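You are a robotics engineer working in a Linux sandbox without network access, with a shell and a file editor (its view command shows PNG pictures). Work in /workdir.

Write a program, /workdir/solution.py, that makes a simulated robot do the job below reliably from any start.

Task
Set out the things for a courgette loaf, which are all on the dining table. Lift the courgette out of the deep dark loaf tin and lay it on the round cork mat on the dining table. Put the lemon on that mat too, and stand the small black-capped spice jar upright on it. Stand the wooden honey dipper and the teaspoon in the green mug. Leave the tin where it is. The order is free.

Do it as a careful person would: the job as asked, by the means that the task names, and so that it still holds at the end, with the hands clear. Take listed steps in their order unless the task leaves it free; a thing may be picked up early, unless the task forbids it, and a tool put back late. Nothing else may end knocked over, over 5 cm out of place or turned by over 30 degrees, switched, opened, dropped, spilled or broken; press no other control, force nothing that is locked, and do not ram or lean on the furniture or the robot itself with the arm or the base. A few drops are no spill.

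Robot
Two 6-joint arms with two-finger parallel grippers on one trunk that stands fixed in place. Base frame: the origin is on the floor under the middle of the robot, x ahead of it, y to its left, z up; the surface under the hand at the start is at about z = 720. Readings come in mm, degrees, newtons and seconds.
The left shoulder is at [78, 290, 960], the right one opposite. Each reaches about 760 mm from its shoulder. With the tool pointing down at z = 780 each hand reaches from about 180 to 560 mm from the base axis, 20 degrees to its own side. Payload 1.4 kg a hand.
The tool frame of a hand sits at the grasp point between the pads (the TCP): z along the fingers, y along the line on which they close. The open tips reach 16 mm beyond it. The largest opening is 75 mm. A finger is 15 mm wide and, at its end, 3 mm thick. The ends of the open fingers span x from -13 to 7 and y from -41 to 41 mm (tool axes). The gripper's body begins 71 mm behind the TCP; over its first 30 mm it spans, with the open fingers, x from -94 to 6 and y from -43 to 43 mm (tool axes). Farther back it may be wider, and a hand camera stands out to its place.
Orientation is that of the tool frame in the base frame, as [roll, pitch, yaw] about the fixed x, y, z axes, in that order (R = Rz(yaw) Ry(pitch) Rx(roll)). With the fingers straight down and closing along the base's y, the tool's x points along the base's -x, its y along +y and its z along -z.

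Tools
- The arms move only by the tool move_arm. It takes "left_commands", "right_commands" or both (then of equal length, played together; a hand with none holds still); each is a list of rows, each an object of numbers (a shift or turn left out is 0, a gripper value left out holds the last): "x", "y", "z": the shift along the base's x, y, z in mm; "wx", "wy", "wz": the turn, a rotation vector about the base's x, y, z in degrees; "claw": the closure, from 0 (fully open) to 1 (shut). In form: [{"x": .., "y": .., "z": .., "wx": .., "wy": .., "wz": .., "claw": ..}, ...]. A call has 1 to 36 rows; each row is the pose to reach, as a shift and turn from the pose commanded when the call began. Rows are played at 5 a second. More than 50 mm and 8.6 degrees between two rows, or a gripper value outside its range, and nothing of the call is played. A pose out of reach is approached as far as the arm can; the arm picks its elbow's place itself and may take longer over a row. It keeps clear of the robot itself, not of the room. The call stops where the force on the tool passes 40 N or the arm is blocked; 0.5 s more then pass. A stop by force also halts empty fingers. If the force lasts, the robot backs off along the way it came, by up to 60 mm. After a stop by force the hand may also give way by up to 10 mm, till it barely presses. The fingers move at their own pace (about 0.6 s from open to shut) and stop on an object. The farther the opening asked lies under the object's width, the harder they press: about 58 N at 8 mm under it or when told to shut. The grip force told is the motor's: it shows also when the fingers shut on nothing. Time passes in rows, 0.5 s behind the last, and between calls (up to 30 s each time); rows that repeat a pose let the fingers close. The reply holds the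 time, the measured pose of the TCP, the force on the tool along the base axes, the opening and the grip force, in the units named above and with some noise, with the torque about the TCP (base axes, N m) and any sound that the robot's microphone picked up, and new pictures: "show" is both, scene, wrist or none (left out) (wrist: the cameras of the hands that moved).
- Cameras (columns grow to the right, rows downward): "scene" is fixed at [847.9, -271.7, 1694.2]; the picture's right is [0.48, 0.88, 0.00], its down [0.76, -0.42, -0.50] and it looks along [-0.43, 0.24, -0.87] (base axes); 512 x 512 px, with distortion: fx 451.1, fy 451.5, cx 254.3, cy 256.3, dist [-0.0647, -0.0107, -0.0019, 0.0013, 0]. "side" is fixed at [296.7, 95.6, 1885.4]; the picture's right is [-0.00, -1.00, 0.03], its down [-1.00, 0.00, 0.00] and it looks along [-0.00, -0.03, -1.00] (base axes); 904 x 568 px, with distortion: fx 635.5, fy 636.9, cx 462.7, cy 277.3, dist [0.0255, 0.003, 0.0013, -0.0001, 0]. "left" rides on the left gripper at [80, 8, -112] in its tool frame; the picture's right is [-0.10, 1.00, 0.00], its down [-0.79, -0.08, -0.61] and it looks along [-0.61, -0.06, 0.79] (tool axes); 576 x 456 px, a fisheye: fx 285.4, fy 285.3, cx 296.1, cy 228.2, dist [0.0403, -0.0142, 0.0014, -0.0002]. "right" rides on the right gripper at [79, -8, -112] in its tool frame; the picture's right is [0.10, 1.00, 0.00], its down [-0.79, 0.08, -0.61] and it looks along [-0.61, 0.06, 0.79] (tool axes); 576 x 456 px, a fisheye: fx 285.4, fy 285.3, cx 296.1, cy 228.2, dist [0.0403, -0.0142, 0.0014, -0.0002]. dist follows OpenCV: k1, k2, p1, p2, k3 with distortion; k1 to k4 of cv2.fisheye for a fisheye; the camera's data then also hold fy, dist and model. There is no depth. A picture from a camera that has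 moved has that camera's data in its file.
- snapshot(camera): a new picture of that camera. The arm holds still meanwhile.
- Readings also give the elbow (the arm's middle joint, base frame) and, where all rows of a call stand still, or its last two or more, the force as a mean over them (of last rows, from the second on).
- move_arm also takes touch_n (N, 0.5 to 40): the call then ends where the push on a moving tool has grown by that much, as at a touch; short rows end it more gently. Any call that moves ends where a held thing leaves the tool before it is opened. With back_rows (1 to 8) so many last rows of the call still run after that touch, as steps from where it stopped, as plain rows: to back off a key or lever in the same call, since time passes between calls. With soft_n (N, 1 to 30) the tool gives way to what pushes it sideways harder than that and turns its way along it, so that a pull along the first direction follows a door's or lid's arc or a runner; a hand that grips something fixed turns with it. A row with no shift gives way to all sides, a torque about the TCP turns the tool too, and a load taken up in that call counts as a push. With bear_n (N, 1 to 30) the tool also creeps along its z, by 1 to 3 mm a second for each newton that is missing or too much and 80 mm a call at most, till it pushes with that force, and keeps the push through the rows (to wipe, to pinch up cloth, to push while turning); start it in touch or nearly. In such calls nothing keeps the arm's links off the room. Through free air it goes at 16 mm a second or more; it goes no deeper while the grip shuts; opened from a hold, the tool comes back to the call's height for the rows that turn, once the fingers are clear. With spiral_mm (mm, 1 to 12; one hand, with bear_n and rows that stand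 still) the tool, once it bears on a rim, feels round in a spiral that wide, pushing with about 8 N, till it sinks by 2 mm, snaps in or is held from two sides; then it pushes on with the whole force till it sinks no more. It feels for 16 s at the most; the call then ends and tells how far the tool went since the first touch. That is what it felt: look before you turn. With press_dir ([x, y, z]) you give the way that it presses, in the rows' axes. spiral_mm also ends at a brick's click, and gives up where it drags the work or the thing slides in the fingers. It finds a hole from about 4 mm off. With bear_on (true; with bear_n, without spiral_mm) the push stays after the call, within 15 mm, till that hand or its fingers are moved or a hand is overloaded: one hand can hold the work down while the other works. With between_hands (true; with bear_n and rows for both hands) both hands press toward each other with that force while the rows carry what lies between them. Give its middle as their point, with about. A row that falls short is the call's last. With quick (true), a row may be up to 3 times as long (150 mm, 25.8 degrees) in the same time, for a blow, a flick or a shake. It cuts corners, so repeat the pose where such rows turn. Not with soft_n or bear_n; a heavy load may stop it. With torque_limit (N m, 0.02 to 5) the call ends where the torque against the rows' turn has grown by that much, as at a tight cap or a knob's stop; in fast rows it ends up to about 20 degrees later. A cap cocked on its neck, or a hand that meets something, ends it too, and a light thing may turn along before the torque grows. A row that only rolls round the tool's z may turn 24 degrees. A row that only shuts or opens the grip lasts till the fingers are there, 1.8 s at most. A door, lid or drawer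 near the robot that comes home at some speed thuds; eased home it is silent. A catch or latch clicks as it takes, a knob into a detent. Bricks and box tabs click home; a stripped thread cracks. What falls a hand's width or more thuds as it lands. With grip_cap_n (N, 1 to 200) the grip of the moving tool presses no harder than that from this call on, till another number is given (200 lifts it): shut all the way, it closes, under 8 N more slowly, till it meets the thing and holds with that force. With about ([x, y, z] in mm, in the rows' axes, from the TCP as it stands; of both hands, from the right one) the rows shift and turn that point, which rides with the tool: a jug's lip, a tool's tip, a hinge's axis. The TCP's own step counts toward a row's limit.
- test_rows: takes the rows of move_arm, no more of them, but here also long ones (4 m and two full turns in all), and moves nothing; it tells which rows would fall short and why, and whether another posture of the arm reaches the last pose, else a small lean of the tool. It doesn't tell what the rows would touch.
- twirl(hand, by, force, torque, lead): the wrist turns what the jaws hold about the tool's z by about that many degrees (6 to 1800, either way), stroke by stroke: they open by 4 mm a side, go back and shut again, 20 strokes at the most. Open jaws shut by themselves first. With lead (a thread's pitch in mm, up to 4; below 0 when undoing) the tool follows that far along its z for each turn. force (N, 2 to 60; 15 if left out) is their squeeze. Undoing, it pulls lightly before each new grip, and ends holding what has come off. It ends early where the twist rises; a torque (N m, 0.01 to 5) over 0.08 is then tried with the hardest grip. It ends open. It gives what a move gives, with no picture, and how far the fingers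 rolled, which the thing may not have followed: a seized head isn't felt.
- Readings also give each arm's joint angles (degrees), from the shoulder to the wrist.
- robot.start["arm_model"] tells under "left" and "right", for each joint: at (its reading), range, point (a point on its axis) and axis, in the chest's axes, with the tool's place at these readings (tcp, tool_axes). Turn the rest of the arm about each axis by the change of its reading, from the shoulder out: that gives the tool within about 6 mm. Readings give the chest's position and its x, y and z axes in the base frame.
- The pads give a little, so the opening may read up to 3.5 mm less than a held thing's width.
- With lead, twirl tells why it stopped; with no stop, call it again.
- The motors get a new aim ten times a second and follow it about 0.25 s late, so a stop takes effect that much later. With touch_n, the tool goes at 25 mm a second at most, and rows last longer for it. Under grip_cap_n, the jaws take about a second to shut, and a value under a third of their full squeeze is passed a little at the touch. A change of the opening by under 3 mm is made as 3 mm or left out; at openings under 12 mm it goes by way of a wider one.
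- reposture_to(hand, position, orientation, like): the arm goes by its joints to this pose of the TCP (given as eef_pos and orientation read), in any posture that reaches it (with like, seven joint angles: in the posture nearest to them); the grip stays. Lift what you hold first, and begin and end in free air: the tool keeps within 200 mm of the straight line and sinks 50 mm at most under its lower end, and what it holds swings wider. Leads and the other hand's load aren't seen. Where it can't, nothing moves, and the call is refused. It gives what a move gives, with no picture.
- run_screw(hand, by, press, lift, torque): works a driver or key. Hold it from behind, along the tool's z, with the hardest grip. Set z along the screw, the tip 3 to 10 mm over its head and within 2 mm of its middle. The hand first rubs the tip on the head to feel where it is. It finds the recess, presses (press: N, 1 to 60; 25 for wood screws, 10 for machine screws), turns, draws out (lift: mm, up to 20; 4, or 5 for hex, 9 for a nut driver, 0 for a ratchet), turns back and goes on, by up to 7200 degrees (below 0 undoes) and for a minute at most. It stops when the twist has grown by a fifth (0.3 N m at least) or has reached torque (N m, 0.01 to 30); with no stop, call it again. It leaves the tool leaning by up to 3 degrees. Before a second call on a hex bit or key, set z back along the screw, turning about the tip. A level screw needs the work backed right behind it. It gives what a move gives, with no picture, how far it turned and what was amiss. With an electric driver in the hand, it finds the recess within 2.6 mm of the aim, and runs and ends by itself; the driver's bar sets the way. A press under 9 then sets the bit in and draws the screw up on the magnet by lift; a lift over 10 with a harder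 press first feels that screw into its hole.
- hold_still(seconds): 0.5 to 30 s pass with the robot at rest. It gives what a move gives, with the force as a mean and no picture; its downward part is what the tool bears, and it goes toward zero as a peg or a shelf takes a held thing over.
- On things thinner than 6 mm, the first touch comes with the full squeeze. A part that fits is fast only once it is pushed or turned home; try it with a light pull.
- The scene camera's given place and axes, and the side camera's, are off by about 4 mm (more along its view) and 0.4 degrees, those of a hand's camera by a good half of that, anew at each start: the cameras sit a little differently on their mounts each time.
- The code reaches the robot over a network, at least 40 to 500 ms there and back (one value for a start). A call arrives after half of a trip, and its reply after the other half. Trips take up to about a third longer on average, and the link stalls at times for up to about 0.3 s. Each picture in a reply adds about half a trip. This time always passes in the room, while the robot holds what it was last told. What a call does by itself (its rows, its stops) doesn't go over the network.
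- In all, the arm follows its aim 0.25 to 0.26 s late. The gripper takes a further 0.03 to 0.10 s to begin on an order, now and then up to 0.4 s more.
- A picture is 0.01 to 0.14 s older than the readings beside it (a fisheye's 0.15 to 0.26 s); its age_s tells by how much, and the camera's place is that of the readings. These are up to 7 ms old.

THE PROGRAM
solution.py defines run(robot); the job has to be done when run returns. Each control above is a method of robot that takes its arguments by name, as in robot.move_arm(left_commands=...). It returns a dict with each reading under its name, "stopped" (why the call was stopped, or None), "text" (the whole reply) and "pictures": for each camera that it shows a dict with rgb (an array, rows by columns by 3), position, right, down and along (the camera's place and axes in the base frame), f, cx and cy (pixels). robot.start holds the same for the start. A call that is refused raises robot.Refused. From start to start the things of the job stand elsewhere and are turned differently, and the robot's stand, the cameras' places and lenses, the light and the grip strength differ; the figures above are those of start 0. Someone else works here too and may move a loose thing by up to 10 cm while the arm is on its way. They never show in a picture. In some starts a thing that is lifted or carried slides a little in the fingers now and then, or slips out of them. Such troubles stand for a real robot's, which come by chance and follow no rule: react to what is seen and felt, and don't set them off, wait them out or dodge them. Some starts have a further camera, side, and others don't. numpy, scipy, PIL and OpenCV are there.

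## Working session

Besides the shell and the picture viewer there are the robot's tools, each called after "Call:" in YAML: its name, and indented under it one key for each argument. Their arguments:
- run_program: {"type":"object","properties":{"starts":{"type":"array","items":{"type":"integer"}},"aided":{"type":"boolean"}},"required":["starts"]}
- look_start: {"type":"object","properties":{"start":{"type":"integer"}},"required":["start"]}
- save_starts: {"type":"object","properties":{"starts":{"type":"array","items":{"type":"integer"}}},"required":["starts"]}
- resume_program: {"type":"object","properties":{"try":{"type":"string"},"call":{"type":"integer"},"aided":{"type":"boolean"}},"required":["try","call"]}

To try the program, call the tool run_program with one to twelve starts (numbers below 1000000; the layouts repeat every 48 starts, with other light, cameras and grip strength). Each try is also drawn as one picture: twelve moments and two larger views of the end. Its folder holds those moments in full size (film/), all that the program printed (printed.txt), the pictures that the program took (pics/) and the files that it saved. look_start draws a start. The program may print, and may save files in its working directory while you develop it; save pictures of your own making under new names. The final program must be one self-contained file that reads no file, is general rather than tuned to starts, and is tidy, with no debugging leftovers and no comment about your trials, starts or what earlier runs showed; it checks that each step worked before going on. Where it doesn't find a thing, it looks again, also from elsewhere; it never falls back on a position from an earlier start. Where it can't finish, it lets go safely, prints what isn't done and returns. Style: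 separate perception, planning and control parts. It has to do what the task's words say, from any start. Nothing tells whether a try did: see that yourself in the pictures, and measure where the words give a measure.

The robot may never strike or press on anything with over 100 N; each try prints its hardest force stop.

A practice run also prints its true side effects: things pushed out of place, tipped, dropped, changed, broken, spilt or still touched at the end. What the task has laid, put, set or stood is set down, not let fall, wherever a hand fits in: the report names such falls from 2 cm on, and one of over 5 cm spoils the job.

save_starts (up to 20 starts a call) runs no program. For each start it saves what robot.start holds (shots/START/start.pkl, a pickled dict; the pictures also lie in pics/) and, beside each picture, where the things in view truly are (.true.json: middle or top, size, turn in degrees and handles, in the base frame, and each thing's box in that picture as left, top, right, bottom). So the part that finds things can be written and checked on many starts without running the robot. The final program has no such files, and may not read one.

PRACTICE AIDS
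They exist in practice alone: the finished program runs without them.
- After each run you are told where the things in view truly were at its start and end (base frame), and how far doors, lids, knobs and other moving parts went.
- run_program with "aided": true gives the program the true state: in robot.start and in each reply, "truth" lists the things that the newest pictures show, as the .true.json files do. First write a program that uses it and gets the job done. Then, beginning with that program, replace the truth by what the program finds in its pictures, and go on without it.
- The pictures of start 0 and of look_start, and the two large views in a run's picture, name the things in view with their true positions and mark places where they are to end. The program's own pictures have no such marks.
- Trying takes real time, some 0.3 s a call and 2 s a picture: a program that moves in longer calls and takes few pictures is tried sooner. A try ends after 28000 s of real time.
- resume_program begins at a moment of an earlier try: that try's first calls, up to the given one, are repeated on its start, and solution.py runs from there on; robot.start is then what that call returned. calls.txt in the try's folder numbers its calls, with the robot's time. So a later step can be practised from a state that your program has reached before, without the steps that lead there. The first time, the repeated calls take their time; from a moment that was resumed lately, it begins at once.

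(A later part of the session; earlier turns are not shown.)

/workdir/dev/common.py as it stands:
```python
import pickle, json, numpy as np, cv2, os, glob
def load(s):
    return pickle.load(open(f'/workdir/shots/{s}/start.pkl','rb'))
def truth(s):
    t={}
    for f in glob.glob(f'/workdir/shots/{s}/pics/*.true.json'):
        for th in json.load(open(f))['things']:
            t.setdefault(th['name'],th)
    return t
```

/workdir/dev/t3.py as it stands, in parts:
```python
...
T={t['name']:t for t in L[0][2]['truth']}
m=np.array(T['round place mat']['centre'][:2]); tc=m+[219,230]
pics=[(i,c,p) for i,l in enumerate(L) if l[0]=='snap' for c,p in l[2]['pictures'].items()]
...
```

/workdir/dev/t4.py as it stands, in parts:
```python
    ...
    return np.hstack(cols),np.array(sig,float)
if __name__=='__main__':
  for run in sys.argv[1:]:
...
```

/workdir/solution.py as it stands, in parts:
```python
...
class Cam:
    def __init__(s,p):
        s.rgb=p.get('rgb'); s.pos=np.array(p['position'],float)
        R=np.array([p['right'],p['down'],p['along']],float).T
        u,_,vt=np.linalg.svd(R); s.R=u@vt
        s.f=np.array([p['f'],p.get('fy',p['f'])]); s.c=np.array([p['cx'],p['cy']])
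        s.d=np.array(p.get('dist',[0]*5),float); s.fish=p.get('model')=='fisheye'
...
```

```bash
cd /workdir/dev
mkdir -p parts; cat > parts/p0_geometry.py <<'EOF'
"""Set out the things for a courgette loaf.

The file has five parts: geometry (rotations, cameras, the arm, the shapes of
the things), perception (where the hands and the things truly are), planning
(grasps, places and paths), control (driving an arm) and the job itself.
Lengths are in mm, angles in degrees, all in the robot's base frame.
"""
import copy
from dataclasses import dataclass, replace

import cv2
import numpy as np
from scipy.spatial.transform import Rotation

# ----------------------------------------------------------------------------
# Geometry
# ----------------------------------------------------------------------------

X, Y, Z = np.eye(3)
TABLE_Z = 720.0
MAT_Z = 726.0
MAT_RADIUS = 180.0


def length(v):
    return np.linalg.norm(v, axis=-1)


def unit(v):
    v = np.asarray(v, float)
    return v / np.maximum(length(v), 1e-9)[..., None]


def dot(a, b):
    return (a * b).sum(-1)


def rotation(vector):
    """Rotation matrices of rotation vectors."""
    vector = np.asarray(vector, float)
    matrices = Rotation.from_rotvec(vector.reshape(-1, 3), degrees=True).as_matrix()
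    return matrices.reshape(vector.shape[:-1] + (3, 3))


def turn(axis, angle):
    return rotation(axis * np.asarray(angle, float)[..., None])


def rotation_vector(matrix):
    return Rotation.from_matrix(matrix).as_rotvec(degrees=True)


def apply(matrix, v):
    return (matrix @ np.asarray(v, float)[..., None])[..., 0]


def transposed(matrix):
    return np.swapaxes(matrix, -1, -2)


def heading(angle):
    angle = np.radians(angle)
    return np.stack([np.cos(angle), np.sin(angle), np.zeros_like(angle)], -1)


def azimuth(v):
    return np.degrees(np.arctan2(v[..., 1], v[..., 0]))


def angle_between(a, b):
    return np.degrees(np.arccos(np.clip(dot(unit(a), unit(b)), -1, 1)))


def grid(*values):
    """Every combination of the values, as one flat array for each argument."""
    return [g.ravel() for g in np.meshgrid(*[np.asarray(v, float) for v in values], indexing="ij")]


def circle(centre, radius, z, count):
    """Points of a level circle and their outward normals."""
    normals = heading(np.arange(count) * 360.0 / count)
    return np.array([centre[0], centre[1], z]) + radius * normals, normals


@dataclass
class Pose:
    """A position and an orientation, or arrays of them."""
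    p: np.ndarray
    R: np.ndarray

    def __getitem__(self, index):
        return Pose(self.p[index], self.R[index])

    def __mul__(self, other):
        return Pose(self.p + apply(self.R, other.p), self.R @ other.R)

    def inverse(self):
        return Pose(-apply(transposed(self.R), self.p), transposed(self.R))

    def shifted(self, shift):
        p = self.p + shift
        return Pose(p, np.broadcast_to(self.R, p.shape + (3,)))

    def place(self, points):
        """Points given in this frame, in the base frame."""
        return self.p[..., None, :] + points @ transposed(self.R)

    def towards(self, other, parts):
        """Poses on the straight way to another pose."""
        parts = np.asarray(parts, float)[:, None]
        swing = rotation_vector(other.R @ self.R.T)
        return Pose(self.p + parts * (other.p - self.p), rotation(parts * swing) @ self.R)


class Camera:
    """A picture with its lens and its pose."""

    def __init__(self, picture):
        self.rgb = np.asarray(picture["rgb"])
        axes = np.array([picture["right"], picture["down"], picture["along"]], float).T
        self.pose = Pose(np.array(picture["position"], float), Rotation.from_matrix(axes).as_matrix())
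        self.focal = np.array([picture["f"], picture.get("fy", picture["f"])], float)
        self.middle = np.array([picture["cx"], picture["cy"]], float)
        self.dist = np.append(np.array(picture.get("dist", []), float), np.zeros(5))[:5]
        self.fisheye = picture.get("model") == "fisheye"

    def at(self, pose):
        moved = copy.copy(self)
        moved.pose = pose
        return moved

    def _fisheye_gain(self, angle):
        k, a = self.dist, angle * angle
        return 1 + a * (k[0] + a * (k[1] + a * (k[2] + a * k[3])))

    def _distorted(self, x, y):
        k1, k2, p1, p2, k3 = self.dist
        r = np.minimum(x * x + y * y, 1.5)
        gain = 1 + r * (k1 + r * (k2 + r * k3))
        return np.stack([x * gain + 2 * p1 * x * y + p2 * (r + 2 * x * x),
                         y * gain + 2 * p2 * x * y + p1 * (r + 2 * y * y)], -1)

    def project(self, points):
        local = (points - self.pose.p) @ self.pose.R
        if self.fisheye:
            radius = length(local[..., :2]) + 1e-9
            angle = np.arctan2(radius, local[..., 2])
            flat = local[..., :2] * (angle * self._fisheye_gain(np.minimum(angle, 1.6)) / radius)[..., None]
        else:
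            depth = np.maximum(local[..., 2], 1.0)
            flat = self._distorted(local[..., 0] / depth, local[..., 1] / depth)
        return flat * self.focal + self.middle

    def rays(self, pixels):
        flat = (np.asarray(pixels, float) - self.middle) / self.focal
        if self.fisheye:
            radius = angle = length(flat) + 1e-9
            for _ in range(4):
                angle = radius / self._fisheye_gain(angle)
            local = np.concatenate([flat * (np.sin(angle) / radius)[..., None], np.cos(angle)[..., None]], -1)
        else:
            ideal = flat
            for _ in range(6):
                ideal = ideal + flat - self._distorted(ideal[..., 0], ideal[..., 1])
            local = unit(np.concatenate([ideal, np.ones_like(ideal[..., :1])], -1))
        return local @ self.pose.R.T

    def on_plane(self, pixels, z):
        """Where the pixels' rays meet a level plane; far away if they miss it."""
        rays = self.rays(pixels)
        return self.pose.p + rays * ((z - self.pose.p[2]) / np.minimum(rays[..., 2], -1e-3))[..., None]

    def shows(self, pixels, border=3):
        height, width = self.rgb.shape[:2]
        inside = ((pixels >= border) & (pixels <= np.array([width, height]) - 1 - border)).all(-1)
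        if self.fisheye:
            inside &= length((pixels - self.middle) / self.focal) < 1.06
        return inside

    def pixels(self):
        height, width = self.rgb.shape[:2]
        return np.stack(np.meshgrid(np.arange(width), np.arange(height)), -1).astype(float)


# The arm. Its joints are azimuth, shoulder, elbow, wrist pitch, wrist yaw and
# roll, counted alike on both sides; at zero it points straight up.
SIDE = {"left": 1, "right": -1}
SHOULDER_OFFSET = 20.0
UPPER_ARM = 264.0
FOREARM = np.array([-60.0, 0.0, 245.0])
WRIST_LINK = 74.0
WRIST_TO_TCP = np.array([44.0, 0.0, 166.3])
JOINT_LOW = np.array([-145.0, -85.0, 27.0, -87.0, -75.0, -117.0])
JOINT_HIGH = np.array([145.0, 115.0, 165.0, 87.0, 75.0, 117.0])
FULL_OPENING = 75.0


def arm_base(side):
    return np.array([60.0, 300.0 * SIDE[side], 960.0])


def joints_from_reading(side, angles):
    mirror = -SIDE[side]
    return np.array([mirror * angles[0], angles[1], angles[3], angles[4],
                     mirror * (angles[5] - 90), mirror * angles[6]])


def arm_frames(side, q):
    """The elbow, the frame behind the wrist's pitch joint, and the tool."""
    frame = turn(Z, q[..., 0])
    shoulder = arm_base(side) + SHOULDER_OFFSET * frame[..., 0]
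    elbow = shoulder + UPPER_ARM * (frame @ turn(Y, q[..., 1]))[..., 2]
    wrist = Pose(elbow + frame @ turn(Y, q[..., 1] + q[..., 2]) @ FOREARM, frame @ turn(Y, q[..., 1:4].sum(-1)))
    axes = wrist.R @ turn(X, q[..., 4]) @ turn(Z, q[..., 5])
    return elbow, wrist, Pose(wrist.p + WRIST_LINK * wrist.R[..., 2] + axes @ WRIST_TO_TCP, axes)


def tool_pose(side, q):
    return arm_frames(side, q)[2]


def joints_for(side, tool):
    """Inverse kinematics with the elbow up; NaN where the pose is out of reach."""
    centre = tool.p - tool.R @ WRIST_TO_TCP - arm_base(side)
    swing = np.arctan2(centre[..., 1], centre[..., 0])
    outward = heading(np.degrees(swing))
    across = np.cross(Z, outward)
    fingers = tool.R[..., 2]
    pitch = np.arctan2(dot(fingers, outward), fingers[..., 2]) % (2 * np.pi)
    yaw = np.arcsin(np.clip(-dot(fingers, across), -1, 1))
    yaw_axis = outward * np.cos(pitch)[..., None] - Z * np.sin(pitch)[..., None]
    roll = np.arctan2(-dot(yaw_axis, tool.R[..., 1]), dot(yaw_axis, tool.R[..., 0]))
    out = length(centre[..., :2]) - SHOULDER_OFFSET - WRIST_LINK * np.sin(pitch)
    up = centre[..., 2] - WRIST_LINK * np.cos(pitch)
    forearm = length(FOREARM)
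    cosine = (out ** 2 + up ** 2 - UPPER_ARM ** 2 - forearm ** 2) / (2 * UPPER_ARM * forearm)
    bend = np.arccos(np.where(np.abs(cosine) <= 1, cosine, np.nan))
    shoulder = np.arctan2(out, up) - np.arctan2(forearm * np.sin(bend), UPPER_ARM + forearm * np.cos(bend))
    elbow = bend - np.arctan2(FOREARM[0], FOREARM[2])
    return np.degrees(np.stack([swing, shoulder, elbow, pitch - shoulder - elbow, yaw, roll], -1))


# A finger, from its tip back: z, the least and greatest x, and its thickness.
FINGER_SECTIONS = np.array([[16, -6, 4, 2.5], [0, -20, 6, 4], [-12, -29, 6, 6], [-30, -43, 6, 13],
                            [-42, -52, 6, 19], [-53, -94, 6, 23], [-68, -94, 6, 23]], float)


def finger_corners(opening, sign):
    """The corners of one finger's sections, in the tool frame."""
    return np.array([[(x, sign * (opening / 2 + y), z) for x in (back, front) for y in (0, thickness)]
                     for z, back, front, thickness in FINGER_SECTIONS])


def finger_balls(opening):
    """Balls (x, y, z, radius) that cover the front of both fingers."""
    balls = []
    for z in (14, 7, 0, -8, -16, -24, -32, -40):
        back, front, thickness = (np.interp(-z, -FINGER_SECTIONS[:, 0], FINGER_SECTIONS[:, k]) for k in (1, 2, 3))
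        radius = max(thickness / 2, 2.0)
        for x in np.linspace(back + radius, front - radius, 2 if z > -10 else 3):
            balls += [(x, sign * (opening / 2 + thickness / 2), z, radius) for sign in (-1, 1)]
    return np.array(balls)


def body_balls(side, opening):
    """Balls that cover the rest of the hand and its camera, with some room to spare."""
    balls = [(x, sign * (opening / 2 + 12), -60, 15) for x in (-4, -24, -44, -64, -84) for sign in (-1, 1)]
    balls += [(x, y, -80, 19) for x in (-9, -32, -56, -79) for y in (-28, 0, 28)]
    balls += [(-44, 0, z, 36) for z in (-110, -138, -166)]
    balls += [(x, 8 * SIDE[side], -120, radius) for x, radius in ((5, 11), (30, 11), (55, 11), (84, 21))]
    return np.array(balls, float)


def arm_balls(side, q, opening):
    """Centres and radii of balls that cover the hand's body, the wrist and the forearm."""
    elbow, wrist, tool = arm_frames(side, q)
    body = body_balls(side, opening)
    motors = np.array([[-45, 0, WRIST_LINK, 40], [-72, 0, WRIST_LINK, 40], [0, 0, 35, 42], [0, 0, 0, 52]])
    forearm = elbow[..., None, :] + np.array([[0.3], [0.55], [0.8]]) * (wrist.p - elbow)[..., None, :]
    centres = np.concatenate([tool.place(body[:, :3]), wrist.place(motors[:, :3]), forearm], -2)
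    return centres, np.concatenate([body[:, 3], motors[:, 3], [55.0] * 3])


# The things, as outlines turned about their axis: (place along it, radius).
OUTLINES = {name: np.array(outline, float) for name, outline in {
    "courgette": [(-104, 12), (-98, 20), (-70, 23), (0, 22), (55, 19.5), (78, 14.5), (91, 8), (104, 5.5)],
    "lemon": [(-41, 3), (-35, 13), (-25, 22.5), (-12, 27.7), (0, 29), (12, 27.7), (25, 22.5), (35, 13), (41, 3)],
    "orange": [(-35, 8), (-29, 22), (-17, 33.5), (0, 38), (17, 33.5), (29, 22), (35, 8)],
    "jar": [(-42.5, 21), (9, 22), (23, 16), (25.5, 18.5), (42.5, 18.5)],
    "dipper": [(-70, 2.5), (-64, 4.4), (22, 3.8), (35, 8), (39, 11.5), (57, 11.5), (66, 8), (70, 2.5)],
    "spoon": [(-70, 3), (-64, 4.4), (20, 2.3), (28, 3), (35, 10.5), (47, 14.5), (60, 11), (70, 3)],
    "mug": [(-44, 36), (-38, 37.5), (44, 38)],
    "mat": [(-3, MAT_RADIUS), (3, MAT_RADIUS)],
}.items()}
UTENSILS = ("spoon", "dipper")
TIN_RIM = np.array([125.0, 65.0, 35.0])
TIN_FLOOR = np.array([100.0, 42.0])
TIN_FLARE = np.array([15.0, 13.0])
MUG_INNER_RADIUS = 34.5
MUG_FLOOR = TABLE_Z + 6
MUG_RIM = TABLE_Z + 88
MUG_HANDLE = np.array([[48, 0, 28, 9], [64, 0, 24, 9], [71, 0, 10, 9], [71, 0, -6, 9], [62, 0, -22, 9]], float)
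BEAM_CENTRE = np.array([40.0, 0.0, 836.0])
BEAM_HALF = np.array([128.0, 432.0, 33.0])


@dataclass
class Thing:
    """A thing's middle and its axis. The tin's axis runs along it; the mug's
    handle points along facing."""
    name: str
    centre: np.ndarray
    axis: np.ndarray
    facing: float = 0.0

    @property
    def outline(self):
        return OUTLINES[self.name]

    def radius_at(self, along):
        return np.interp(along, *self.outline.T)

    def frame(self):
        """Its x is the thing's axis and its y is level."""
        level = np.cross(Z, self.axis) if abs(self.axis[2]) < 0.98 else np.cross(self.axis, X)
        level = unit(level)
        return Pose(self.centre, np.stack([self.axis, level, np.cross(self.axis, level)], -1))

    def moved(self, pose):
        """This thing, given in the pose's frame, in the base frame."""
        return replace(self, centre=pose.p + pose.R @ self.centre, axis=pose.R @ self.axis)

    def balls(self):
        """Balls (place along the axis, radius) that fill the thing."""
        end = self.outline[-1, 0]
        along = np.linspace(-end, end, 15)[1:-1]
        return along, np.minimum(self.radius_at(along), end - np.abs(along) + 2)

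    def lowest(self):
        along, radius = self.outline.T
        if self.name == "spoon":
            radius = radius * 0.45
        return (self.centre[2] + along * self.axis[2] - radius * length(self.axis[:2])).min()

    def resting(self, z):
        return replace(self, centre=self.centre + Z * (z - self.lowest()))

    def distance(self, points):
        """How far the points are outside the thing."""
        if self.name == "tin":
            local = np.abs((points - self.centre) @ self.frame().R)
            height = points[..., 2] - TABLE_Z - 4
            hollow = (TIN_FLOOR + TIN_FLARE * (height / 66)[..., None] - local[..., :2]).min(-1)
            return np.maximum(box_distance(local - TIN_RIM), np.minimum(hollow, height))
        along = (points - self.centre) @ self.axis
        across = np.sqrt(np.maximum(dot(points - self.centre, points - self.centre) - along ** 2, 0))
        radial = across - self.radius_at(along)
        if self.name == "mug":
            radial = np.maximum(radial, MUG_INNER_RADIUS - across)
        distance = box_distance(np.stack([radial, np.abs(along) - self.outline[-1, 0]], -1))
        if self.name == "mug":
            for ball in MUG_HANDLE:
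                middle = self.centre + turn(Z, self.facing) @ ball[:3]
                distance = np.minimum(distance, length(points - middle) - ball[3])
        return distance


def box_distance(excess):
    return length(np.maximum(excess, 0)) + np.minimum(excess.max(-1), 0)


def lying(name, xy, direction, z=TABLE_Z):
    """A thing at rest on its side; the dipper's thick head lifts that end."""
    slope = 0.068 if name == "dipper" else 0.0
    return Thing(name, np.array([xy[0], xy[1], z]), unit(heading(direction) + slope * Z)).resting(z)


def standing(name, xy, z=TABLE_Z):
    return Thing(name, np.array([xy[0], xy[1], z]), Z).resting(z)


EOF
cat > parts/p2_planning.py <<'EOF'
# ----------------------------------------------------------------------------
# Planning
# ----------------------------------------------------------------------------

LEAST_CLEARANCE = 2.5
HOVER = 75.0
OPENING = {"courgette": 60.0, "lemon": 75.0, "jar": 70.0, "dipper": 34.0, "spoon": 26.0}
PAD_POINT = {"courgette": (-4, 0, 4), "lemon": (-8, 0, -4), "jar": (-8, 0, -4),
             "dipper": (-5, 0, 10), "spoon": (-5, 0, 10)}
MAT_SPOTS = {"courgette": (0, -70), "lemon": (-70, 55), "jar": (55, 65)}


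@dataclass
class Grasp:
    """Tool poses that take a thing, with the way up from there and a cost; one or many."""
    tool: Pose
    lift: np.ndarray
    cost: np.ndarray

    def __getitem__(self, index):
        return Grasp(self.tool[index], self.lift[index], self.cost[index])


@dataclass
class Spot:
    """Frames in which a thing may end, with the way back from there and a cost; one or many."""
    frame: Pose
    entry: np.ndarray
    cost: np.ndarray

    def __getitem__(self, index):
        return Spot(self.frame[index], self.entry[index], self.cost[index])


def crowding(clearance, wanted=14.0):
    return np.where(clearance < LEAST_CLEARANCE, np.inf, 6 * (np.maximum(wanted - clearance, 0) / wanted) ** 2)


class Planner:
    """Chooses grasps, places and paths for one arm among the known things."""

    def __init__(self, side, scene, joint_error):
        self.side = side
        self.scene = scene
        self.joint_error = joint_error

    def joints(self, tool):
        return joints_for(self.side, tool)

    def strain(self, q):
        """A cost that grows near the joints' limits and is infinite beyond them."""
        motors = q - self.joint_error
        room = np.nan_to_num(np.minimum(motors - JOINT_LOW, JOINT_HIGH - motors), nan=-1.0)
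        cost = (np.maximum(1 - room / [10, 10, 22, 10, 20, 10], 0) ** 2).sum(-1) * 3
        return np.where(room.min(-1) < 0, np.inf, cost)

    def _gap(self, centres, radii, skip=(), floor=True):
        """The least distance of balls from the robot's trunk, the things and the table."""
        gap = box_distance(np.abs(centres - BEAM_CENTRE) - BEAM_HALF) - 3
        gap = np.minimum(gap, length((centres - arm_base(self.side))[..., :2]) - 55)
        for name, thing in self.scene.things.items():
            if name not in skip and (floor or name != "mat"):
                gap = np.minimum(gap, thing.distance(centres))
        if floor:
            gap = np.minimum(gap, centres[..., 2] - TABLE_Z)
        return (gap - radii).min(-1)

    def hand_gap(self, q, opening, around=None, held=None):
        """The arm's clearance. The fingers may be at a thing that they are around,
        and then also at the table."""
        skip = (held,)
        fingers = finger_balls(opening)
        tips = tool_pose(self.side, q).place(fingers[:, :3])
        return np.minimum(self._gap(*arm_balls(self.side, q, opening), skip) + 3,
                          self._gap(tips, fingers[:, 3], skip + (around,), floor=around is None))

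    def load_gap(self, thing, centres, axes, skip=(), floor=True):
        along, radii = thing.balls()
        points = centres[..., None, :] + along[:, None] * axes[..., None, :]
        return self._gap(points, radii, (thing.name,) + tuple(skip), floor)

    # Grasps

    def _grasp_samples(self, thing):
        """Where along the thing to take it, how far the fingers lean along it, how
        far they are swung round it and which way the camera faces, with a cost."""
        if thing.name in UTENSILS:
            along, lean, swing, flip = grid([-48, -38, -26, -10, 10], np.arange(-40, 46, 5),
                                            [-32, -24, -16, -8, 0, 8, 16, 24, 32], [1, -1])
            cost = (swing / 16) ** 2 + 0.03 * np.abs(along + 42)
        elif thing.name == "jar" and abs(thing.axis[2]) > 0.8:
            along, lean, swing, flip = grid([0, 5], np.arange(-90, -19, 5), np.arange(0, 360, 10), [1, -1])
            cost = ((lean + 65) / 35) ** 2 + 0.03 * along
        else:
            places = {"courgette": [-35, -22, -10, 5], "lemon": [0], "jar": [-8]}[thing.name]
            along, lean, swing, flip = grid(places, np.arange(-50, 51, 5), np.arange(-48, 49, 8), [1, -1])
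            cost = (lean / 35) ** 2 + (swing / 25) ** 2 + (thing.name == "courgette") * ((along + 10) / 15) ** 2
        return along, lean, swing, flip, cost

    def _settled(self, thing, tool):
        """Raises or lowers tools along their fingers so that these touch the table for
        a thin thing, and stay above it for a thick one."""
        fingers = finger_balls(OPENING[thing.name])
        height = (tool.place(fingers[:, :3])[..., 2] - fingers[:, 3]).min(-1) - self.scene.support(thing)
        if thing.name in UTENSILS and thing.lowest() < self.scene.support(thing) + 6 and abs(thing.axis[2]) < 0.2:
            drop = height
        else:
            drop = np.minimum(height - 5, 0)
        return tool.shifted(tool.R[..., 2] * (drop / np.maximum(-tool.R[..., 2, 2], 0.3))[..., None]), drop

    def grasps(self, thing, limit=500):
        along, lean, swing, flip, cost = self._grasp_samples(thing)
        down = np.stack([-Z, Y, X], -1) @ turn(Y, 90.0) @ turn(Z, 0.0)
        down = np.stack([X, -Y, -Z], -1)
        axes = thing.frame().R @ turn(X, swing) @ turn(Y, -lean) @ down @ turn(Z, 90 - 90 * flip)
        tool = Pose(thing.centre + along[:, None] * thing.axis - apply(axes, PAD_POINT[thing.name]), axes)
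        tool, drop = self._settled(thing, tool)
        cost = cost + np.where(drop < -11, np.inf, (np.minimum(drop, 0) / 6) ** 2)
        ways = [tool.shifted(-back * axes[..., 2]) for back in (0, 25, 50, HOVER)]
        cost = cost + np.max([self.strain(self.joints(way)) for way in ways], 0)
        keep = np.flatnonzero(np.isfinite(cost))
        gap = np.min([self.hand_gap(self.joints(way[keep]), OPENING[thing.name], around=thing.name)
                      for way in ways], 0, initial=np.inf) if len(keep) else np.zeros(0)
        cost = cost[keep] + crowding(gap)
        order = np.argsort(cost)[:limit]
        order = order[np.isfinite(cost[order])]
        return self._with_lifts(thing, tool[keep[order]], cost[order])

    def _with_lifts(self, thing, tool, cost):
        """Adds to each grasp the best way to lift the thing clear."""
        if not len(cost):
            return Grasp(tool, np.zeros((0, 3)), cost)
        in_tin = self.scene.in_tin(thing)
        height = TABLE_Z + 82 - thing.lowest() if in_tin else 35.0
        back = -tool.R[..., 2] / np.maximum(-tool.R[..., 2, 2], 0.6)[..., None]
        lifts = [np.broadcast_to(Z, back.shape)] + ([] if in_tin else [back, np.broadcast_to(Z + 0.9 * X, back.shape)])
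        width = 2 * thing.radius_at(0)
        costs = []
        for rank, lift in enumerate(lifts):
            extra = np.zeros(len(cost))
            for part in (0.5, 1.0):
                q = self.joints(tool.shifted(part * height * lift))
                gap = self.hand_gap(np.nan_to_num(q), width, thing.name, thing.name)
                if not in_tin:
                    load = self.load_gap(thing, thing.centre + part * height * lift, thing.axis, floor=False)
                    gap = np.minimum(gap, load + 6)
                extra = np.maximum(extra, self.strain(q) + crowding(gap))
            costs.append(0.5 * extra + 0.3 * rank)
        best = np.argmin(costs, 0)
        grasps = Grasp(tool, height * np.array(lifts)[best, np.arange(len(cost))], cost + np.min(costs, 0))
        return grasps[np.isfinite(grasps.cost)]

    def regrasp(self, grasp, old, new):
        """The same grasp on a thing that has proved to lie a little elsewhere."""
        swing = 0.0 if abs(old.axis[2]) > 0.8 else (azimuth(new.axis) - azimuth(old.axis) + 180) % 360 - 180
        tool = Pose(new.centre, turn(Z, swing)) * grasp.tool.shifted(-old.centre)
        tool = self._settled(new, tool)[0]
        for back in (0, 25, 50):
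            q = self.joints(tool.shifted(-back * tool.R[:, 2]))
            if np.isinf(self.strain(q)) or self.hand_gap(q, OPENING[new.name], around=new.name) < 0.5:
                return None
        return replace(grasp, tool=tool)

    # Places

    def _spots_on(self, thing, xy, z, cost, rolls):
        """Frames of a thing at rest at level places, in every direction."""
        upright = thing.name == "jar"
        index, direction, roll = grid(np.arange(len(xy)), np.arange(0, 360, 15), [0] if upright else rolls)
        index = index.astype(int)
        rest = standing(thing.name, (0, 0), z) if upright else lying(thing.name, (0, 0), 0.0, z)
        axes = turn(Z, direction) @ rest.frame().R @ turn(X, roll)
        centres = np.column_stack([xy[index], np.full(len(index), rest.centre[2])])
        gap = self.load_gap(thing, centres, axes[..., 0], floor=False)
        cost = cost[index] + crowding(gap - 8, 40.0) + (roll / 40) ** 2
        return Spot(Pose(centres, axes), np.tile(35 * Z, (len(index), 1)), cost)

    def spots_on_mat(self, thing):
        middle = self.scene.things["mat"].centre[:2]
        offsets = np.column_stack(grid(np.arange(-120, 121, 24), np.arange(-120, 121, 24)))
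        offsets = offsets[length(offsets) < 125]
        cost = (length(offsets - MAT_SPOTS[thing.name]) / 60) ** 2
        spots = self._spots_on(thing, middle + offsets, MAT_Z, cost, [0])
        along, radii = thing.balls()
        points = spots.frame.p[:, None] + along[:, None] * spots.frame.R[:, None, :, 0]
        inside = MAT_RADIUS - (length(points[..., :2] - middle) + radii).max(-1)
        spots.cost = spots.cost + crowding(inside - 18, 25.0)
        return spots[np.isfinite(spots.cost)]

    def spots_on_table(self, thing):
        """Free places on the bare table, where a thing can be laid to be taken anew."""
        xy = np.column_stack(grid(np.arange(260, 640, 35), np.arange(-260, 500, 35)))
        xy = xy[(self.scene.edge_room(xy) > 60) & (length(xy - arm_base(self.side)[:2]) < 560)]
        spots = self._spots_on(thing, xy, TABLE_Z, length(xy - thing.centre[:2]) / 150, [0])
        ends = spots.frame.place(np.outer(thing.outline[[0, -1], 0], X))[..., :2]
        off_mat = (length(ends - self.scene.things["mat"].centre[:2]) - MAT_RADIUS).min(-1)
        spots.cost = spots.cost + crowding(np.minimum(self.scene.edge_room(ends).min(-1) - 25, off_mat - 25), 25.0)
        return spots[np.isfinite(spots.cost)]

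    def spots_in_mug(self, thing):
        """Frames of a utensil that stands head down in the mug, leaning a little."""
        mug = self.scene.things["mug"]
        lean, towards, aside, spin = grid([0, 9, 17], np.arange(0, 360, 30), [-11, 0, 11], np.arange(0, 360, 15))
        keep = (lean > 0) | (aside != 0) | (towards == 0)
        lean, towards, aside, spin = lean[keep], towards[keep], aside[keep], spin[keep]
        axes = turn(Z, towards) @ turn(Y, 90 + lean) @ turn(X, spin)
        middle = np.array([*mug.centre[:2], MUG_FLOOR + 45]) + aside[:, None] * heading(towards + 90)
        tips = middle + axes[..., 0] * (44 / np.cos(np.radians(lean)))[:, None]
        centres = tips - thing.outline[-1, 0] * axes[..., 0]
        entry = -axes[..., 0] * ((MUG_RIM + 16 - MUG_FLOOR) / np.cos(np.radians(lean)))[:, None]
        along, radii = thing.balls()
        wall = np.full(len(lean), np.inf)
        other = np.full(len(lean), np.inf)
        for part in np.linspace(0, 1, 6):
            points = (centres + part * entry)[:, None] + along[:, None] * axes[:, None, :, 0]
            if part > 0:
                wall = np.minimum(wall, (mug.distance(points) - radii).min(-1))
            other = np.minimum(other, self.load_gap(thing, centres + part * entry, axes[..., 0], ("mug",), False))
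        cost = crowding(wall, 20.0) + (np.maximum(6 - other, 0) / 8) ** 2 + 0.4 * (lean == 0)
        spots = Spot(Pose(centres, axes), entry, cost)
        return spots[np.isfinite(cost)]

    def _place_costs(self, thing, hold, spots, start):
        """Costs, as far as the joints tell, of bringing holds (tool poses in the
        thing's frame) to spots."""
        tool = spots.frame * hold
        q = self.joints(tool)
        cost = spots.cost + np.maximum(self.strain(q), self.strain(self.joints(tool.shifted(spots.entry))))
        return cost + np.nan_to_num(length((q - start) / [150, 150, 150, 120, 80, 200]))

    def _place_gaps(self, thing, tool, entry):
        width = 2 * thing.radius_at(-20)
        opening = release_opening(thing.name, width)
        ways = [(tool, opening), (tool.shifted(0.5 * entry), width), (tool.shifted(entry), width),
                (tool.shifted(-30 * tool.R[..., 2]), opening), (tool.shifted(-60 * tool.R[..., 2]), opening)]
        costs = []
        for way, spread in ways:
            q = self.joints(way)
            gap = self.hand_gap(np.nan_to_num(q), spread, thing.name, thing.name)
            costs.append(crowding(gap) + np.where(np.isinf(self.strain(q)), np.inf, 0))
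        return np.max(costs, 0)

    def _cheapest(self, thing, holds, spots, pairs, costs):
        """Checks pairs of a hold and a spot for clearance, from the cheapest on."""
        order = np.argsort(costs)
        order = order[np.isfinite(costs[order])][:3600]
        best, lowest = None, np.inf
        for first in range(0, len(order), 200):
            batch = order[first:first + 200]
            if costs[batch[0]] >= lowest - 0.3:
                break
            hold, spot = holds[pairs[0][batch]], spots[pairs[1][batch]]
            total = costs[batch] + self._place_gaps(thing, spot.frame * hold, spot.entry)
            if total.min() < lowest:
                best, lowest = batch[total.argmin()], total.min()
        return best, lowest

    def pick_and_place(self, thing, grasps, spots):
        """The best grasp and spot with their cost, or None."""
        if not len(grasps.cost) or not len(spots.cost):
            return None
        holds = thing.frame().inverse() * grasps.tool
        count = min(len(grasps.cost) * len(spots.cost), 120000)
        chosen = np.random.default_rng(0).choice(len(grasps.cost) * len(spots.cost), count, replace=False)
        pairs = np.divmod(chosen, len(spots.cost))
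        start = self.joints(grasps.tool)[pairs[0]]
        costs = grasps.cost[pairs[0]] + self._place_costs(thing, holds[pairs[0]], spots[pairs[1]], start)
        best, cost = self._cheapest(thing, holds, spots, pairs, costs)
        return None if best is None else (grasps[pairs[0][best]], spots[pairs[1][best]], cost)

    def place(self, thing, tool, spots):
        """The best spot for a thing that is in the hand, or None."""
        if not len(spots.cost):
            return None
        hold = thing.frame().inverse() * tool
        pairs = np.zeros(len(spots.cost), int), np.arange(len(spots.cost))
        costs = self._place_costs(thing, hold, spots, self.joints(tool))
        best, _ = self._cheapest(thing, hold[None], spots, pairs, costs)
        return None if best is None else spots[best]


def release_opening(name, width):
    return min(width + (12 if name in UTENSILS else 20), FULL_OPENING)


EOF
cat > tp.py <<'EOF'
import sys,time
from common import *
src=open('parts/p0_geometry.py').read()+open('parts/p2_planning.py').read()
exec(src)
np.set_printoptions(precision=0,suppress=True,linewidth=200)
NAMES={'courgette':'courgette','lemon':'lemon','honey dipper':'dipper','teaspoon':'spoon'}
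class Sc:
    def __init__(s,t):
        s.things={}
        for k,n in NAMES.items(): s.things[n]=lying(n,t[k]['centre'],t[k]['yaw'],724 if n=='courgette' else 720)
        c=np.array(t['loaf tin']['centre']); s.things['tin']=Thing('tin',c,heading(-90.))
        s.tc=c[:2]+[359,-110]
        s.things['orange']=standing('orange',c[:2]+[330,-60])
        s.things['mat']=standing('mat',t['round place mat']['centre']); s.things['jar']=standing('jar',t['jar of cinnamon']['centre'])
        m=t['stoneware mug']; s.things['mug']=replace(standing('mug',np.array(m['centre'])-19.5*heading(m['yaw'])),facing=m['yaw'])
    def in_tin(s,t): return (np.abs((t.centre-s.things['tin'].centre)@s.things['tin'].frame().R)[:2]<[115,55]).all()
    def support(s,t): return 724 if s.in_tin(t) else 726 if length((t.centre-s.things['mat'].centre)[:2])<180 else 720
    def edge_room(s,xy): return 567-length(xy-s.tc)
if __name__=='__main__':
  for s in eval(sys.argv[1]):
    sc=Sc(truth(s)); line='%2d'%s; t0=time.time()
    for n,side in (('courgette','right'),('lemon','right'),('jar','right'),('spoon','left'),('dipper','left')):
        P=Planner(side,sc,np.zeros(6)); th=sc.things[n]; G=P.grasps(th)
        S=P.spots_in_mug(th) if n in UTENSILS else P.spots_on_mat(th)
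        r=P.pick_and_place(th,G,S)
        if r is None: line+=' | %s NONE g%d'%(n[:3],len(G.cost)); continue
        g,sp,c=r; a=g.tool.R.T@th.axis
        line+=' | %s %4.1f(%4.1f)'%(n[:3],c,g.cost)
        if n in UTENSILS: line+=' a%4.0f s%3.0f'%(np.degrees(np.arctan2(a[0],a[2])),(g.tool.p-th.centre)@th.axis)
        sc.things[n]=Thing(n,sp.frame.p,sp.frame.R[:,0])
    print(line,'%.0fs'%(time.time()-t0),flush=True)
EOF
sed -i '/down = np.stack(\[-Z, Y, X\], -1) @ turn/d' parts/p2_planning.py
(OMP_NUM_THREADS=1 python3 tp.py "range(0,24)" > o1.txt 2>&1 & OMP_NUM_THREADS=1 python3 tp.py "range(24,48)" > o2.txt 2>&1; wait); cat o1.txt o2.txt
```

```text
 0 | cou  2.1( 1.6) | lem NONE g0 | jar  0.2( 0.0) | spo NONE g0 | dip  1.4( 0.1) a  80 s-35 3s
 1 | cou  2.1( 1.8) | lem  3.9( 3.5) | jar  0.5( 0.2) | spo  3.0( 1.3) a -60 s-49 | dip 14.7( 2.7) a -75 s-58 2s
 2 | cou  1.9( 1.5) | lem NONE g0 | jar  0.4( 0.0) | spo  1.8( 0.5) a  95 s-42 | dip  8.0( 0.5) a  70 s-38 3s
 3 | cou  2.1( 1.8) | lem  0.4( 0.0) | jar  0.3( 0.1) | spo  1.7( 0.5) a  95 s-32 | dip NONE g175 3s
 4 | cou  2.1( 1.8) | lem  0.5( 0.0) | jar  0.6( 0.2) | spo  1.2( 0.2) a  65 s-37 | dip 11.7( 0.9) a -75 s-47 3s
 5 | cou  3.0( 1.8) | lem  0.6( 0.0) | jar  0.4( 0.0) | spo  1.5( 0.1) a  90 s-33 | dip 11.2( 0.6) a -70 s-57 4s
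 6 | cou  3.1( 2.5) | lem  1.9( 1.3) | jar  0.4( 0.0) | spo NONE g0 | dip  1.4( 0.1) a  80 s-35 2s
 7 | cou  2.1( 1.8) | lem  0.5( 0.0) | jar  0.5( 0.2) | spo  1.3( 0.2) a  85 s-34 | dip NONE g206 4s
 8 | cou  5.9( 5.4) | lem  0.4( 0.0) | jar  0.3( 0.1) | spo  1.3( 0.4) a  65 s-38 | dip  8.4( 0.5) a -50 s-52 2s
 9 | cou  4.2( 3.7) | lem  2.2( 1.7) | jar  0.2( 0.0) | spo  1.9( 1.1) a  60 s-48 | dip 10.1( 0.2) a -75 s-46 3s
10 | cou  1.9( 1.5) | lem  1.0( 0.6) | jar  0.2( 0.0) | spo  6.2( 3.7) a -70 s-49 | dip  8.3( 0.4) a -65 s-48 3s
11 | cou  4.1( 3.6) | lem  0.5( 0.0) | jar  0.5( 0.2) | spo  1.4( 0.1) a  90 s-33 | dip  9.6( 1.1) a -60 s-49 3s
12 | cou  4.1( 3.6) | lem  0.5( 0.0) | jar  1.5( 1.0) | spo  4.7( 1.9) a -75 s-57 | dip 12.5( 0.2) a 105 s-30 2s
13 | cou  2.1( 1.8) | lem  0.4( 0.0) | jar  0.5( 0.2) | spo  7.6( 2.3) a -60 s-61 | dip  6.6( 0.2) a 100 s-41 3s
14 | cou  4.1( 3.6) | lem  0.4( 0.0) | jar  0.3( 0.1) | spo  1.5( 0.5) a  70 s-37 | dip 11.7( 0.2) a 105 s-30 3s
15 | cou  2.2( 1.8) | lem  3.8( 3.5) | jar  0.4( 0.0) | spo  3.5( 2.4) a  70 s-38 | dip  8.7( 1.4) a  80 s-35 3s
16 | cou  4.1( 3.6) | lem  0.5( 0.1) | jar  0.3( 0.1) | spo  1.1( 0.1) a  60 s-38 | dip 10.1( 0.4) a -75 s-56 3s
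17 | cou  2.2( 1.8) | lem  1.3( 0.7) | jar  0.2( 0.0) | spo  2.4( 1.7) a  60 s-41 | dip 11.5( 1.8) a -80 s-55 3s
18 | cou  2.2( 1.8) | lem NONE g0 | jar  0.2( 0.0) | spo NONE g91 | dip  3.2( 1.4) a -50 s-54 2s
19 | cou  2.2( 1.8) | lem  0.5( 0.2) | jar  0.6( 0.2) | spo  1.5( 0.1) a  80 s-35 | dip  7.4( 0.2) a  65 s-48 3s
20 | cou  4.2( 3.7) | lem  4.0( 3.7) | jar  0.3( 0.1) | spo  1.3( 0.5) a  60 s-39 | dip 10.6( 0.6) a  90 s-43 3s
21 | cou  2.2( 1.8) | lem NONE g0 | jar  0.2( 0.0) | spo  4.4( 3.2) a  75 s-37 | dip 16.0( 4.4) a  95 s-32 2s
22 | cou  4.1( 3.6) | lem  0.5( 0.0) | jar  1.2( 0.7) | spo  1.0( 0.1) a  65 s-37 | dip 11.1( 1.1) a -75 s-57 2s
23 | cou  2.2( 1.8) | lem  0.5( 0.2) | jar  0.3( 0.0) | spo  1.8( 0.8) a  60 s-49 | dip  8.2( 0.2) a  95 s-42 3s
24 | cou  2.2( 1.8) | lem  1.2( 0.7) | jar  1.3( 0.7) | spo  1.6( 0.6) a  85 s-34 | dip 10.1( 1.2) a -65 s-49 2s
25 | cou  2.2( 1.8) | lem  0.4( 0.0) | jar  0.3( 0.0) | spo  4.2( 2.3) a -60 s-51 | dip 11.8( 0.4) a 110 s-39 3s
26 | cou  3.1( 2.5) | lem NONE g0 | jar  0.4( 0.0) | spo NONE g0 | dip  8.3( 5.8) a -80 s-56 2s
27 | cou  2.2( 1.8) | lem  0.3( 0.0) | jar  0.2( 0.0) | spo  1.3( 0.1) a  80 s-35 | dip  9.1( 0.3) a -65 s-48 3s
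28 | cou  2.2( 1.8) | lem  4.7( 4.4) | jar  0.6( 0.2) | spo NONE g0 | dip  1.5( 0.4) a -55 s-50 2s
29 | cou  4.2( 3.7) | lem  0.3( 0.0) | jar  0.4( 0.1) | spo  7.3( 5.7) a  95 s-31 | dip 10.3( 2.3) a -60 s-51 3s
30 | cou  6.2( 5.7) | lem  0.6( 0.0) | jar  3.2( 2.5) | spo  1.5( 0.5) a  60 s-48 | dip NONE g37 2s
31 | cou  5.9( 5.4) | lem  0.4( 0.1) | jar  0.9( 0.5) | spo  1.1( 0.2) a  60 s-48 | dip  8.3( 0.6) a -60 s-60 2s
32 | cou  1.9( 1.5) | lem  0.4( 0.1) | jar  0.4( 0.0) | spo  5.3( 3.9) a  95 s-42 | dip  7.8( 0.7) a  70 s-48 3s
33 | cou  4.1( 3.6) | lem  0.4( 0.0) | jar  1.1( 0.6) | spo  1.3( 0.1) a  70 s-37 | dip 11.5( 1.7) a  95 s-32 3s
34 | cou  4.2( 3.7) | lem  0.3( 0.0) | jar  1.0( 0.5) | spo  1.7( 0.5) a  85 s-34 | dip  8.2( 0.5) a  80 s-35 3s
35 | cou  1.9( 1.5) | lem  0.4( 0.0) | jar  0.2( 0.0) | spo  4.6( 2.0) a 100 s-31 | dip  6.1( 0.7) a -50 s-62 3s
36 | cou  4.1( 3.6) | lem  0.4( 0.0) | jar  0.9( 0.5) | spo  4.1( 1.8) a  90 s-21 | dip 13.4( 2.1) a 100 s-30 2s
37 | cou  2.1( 1.8) | lem  0.5( 0.0) | jar  0.5( 0.2) | spo  1.3( 0.4) a  60 s-39 | dip  7.7( 0.2) a  65 s-48 3s
38 | cou  1.9( 1.5) | lem  2.6( 2.2) | jar  0.3( 0.0) | spo  6.4( 2.7) a -70 s-58 | dip  6.1( 0.2) a  70 s-47 3s
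39 | cou  2.2( 1.8) | lem  0.3( 0.0) | jar  0.2( 0.0) | spo  6.7( 1.1) a -85 s-54 | dip  6.1( 0.6) a -60 s-60 3s
40 | cou  1.9( 1.5) | lem  1.2( 0.7) | jar  0.3( 0.0) | spo  1.1( 0.1) a  60 s-38 | dip  9.2( 1.0) a  90 s-43 3s
41 | cou  3.0( 1.8) | lem  0.6( 0.0) | jar  0.3( 0.1) | spo NONE g441 | dip  2.8( 0.7) a 100 s-31 3s
42 | cou  1.9( 1.5) | lem  0.7( 0.3) | jar  0.4( 0.0) | spo  1.4( 0.1) a  80 s-35 | dip 10.4( 3.2) a  75 s-37 2s
43 | cou  4.2( 3.7) | lem  7.4( 7.0) | jar  0.4( 0.1) | spo  1.0( 0.1) a  60 s-38 | dip  9.8( 1.0) a -70 s-48 3s
44 | cou  2.1( 1.8) | lem  0.4( 0.0) | jar  1.7( 1.2) | spo  1.4( 0.1) a  75 s-36 | dip  8.6( 0.6) a -60 s-60 2s
45 | cou  2.2( 1.8) | lem  0.4( 0.1) | jar  0.6( 0.2) | spo  1.2( 0.1) a  65 s-37 | dip  7.5( 0.5) a  65 s-39 3s
46 | cou  4.2( 3.7) | lem  0.4( 0.1) | jar  0.6( 0.2) | spo  1.2( 0.1) a  60 s-38 | dip  8.3( 0.2) a  70 s-47 2s
47 | cou  2.2( 1.8) | lem  1.0( 0.7) | jar  0.4( 0.1) | spo  3.4( 1.1) a -75 s-56 | dip  8.9( 0.4) a -75 s-56 3s
```

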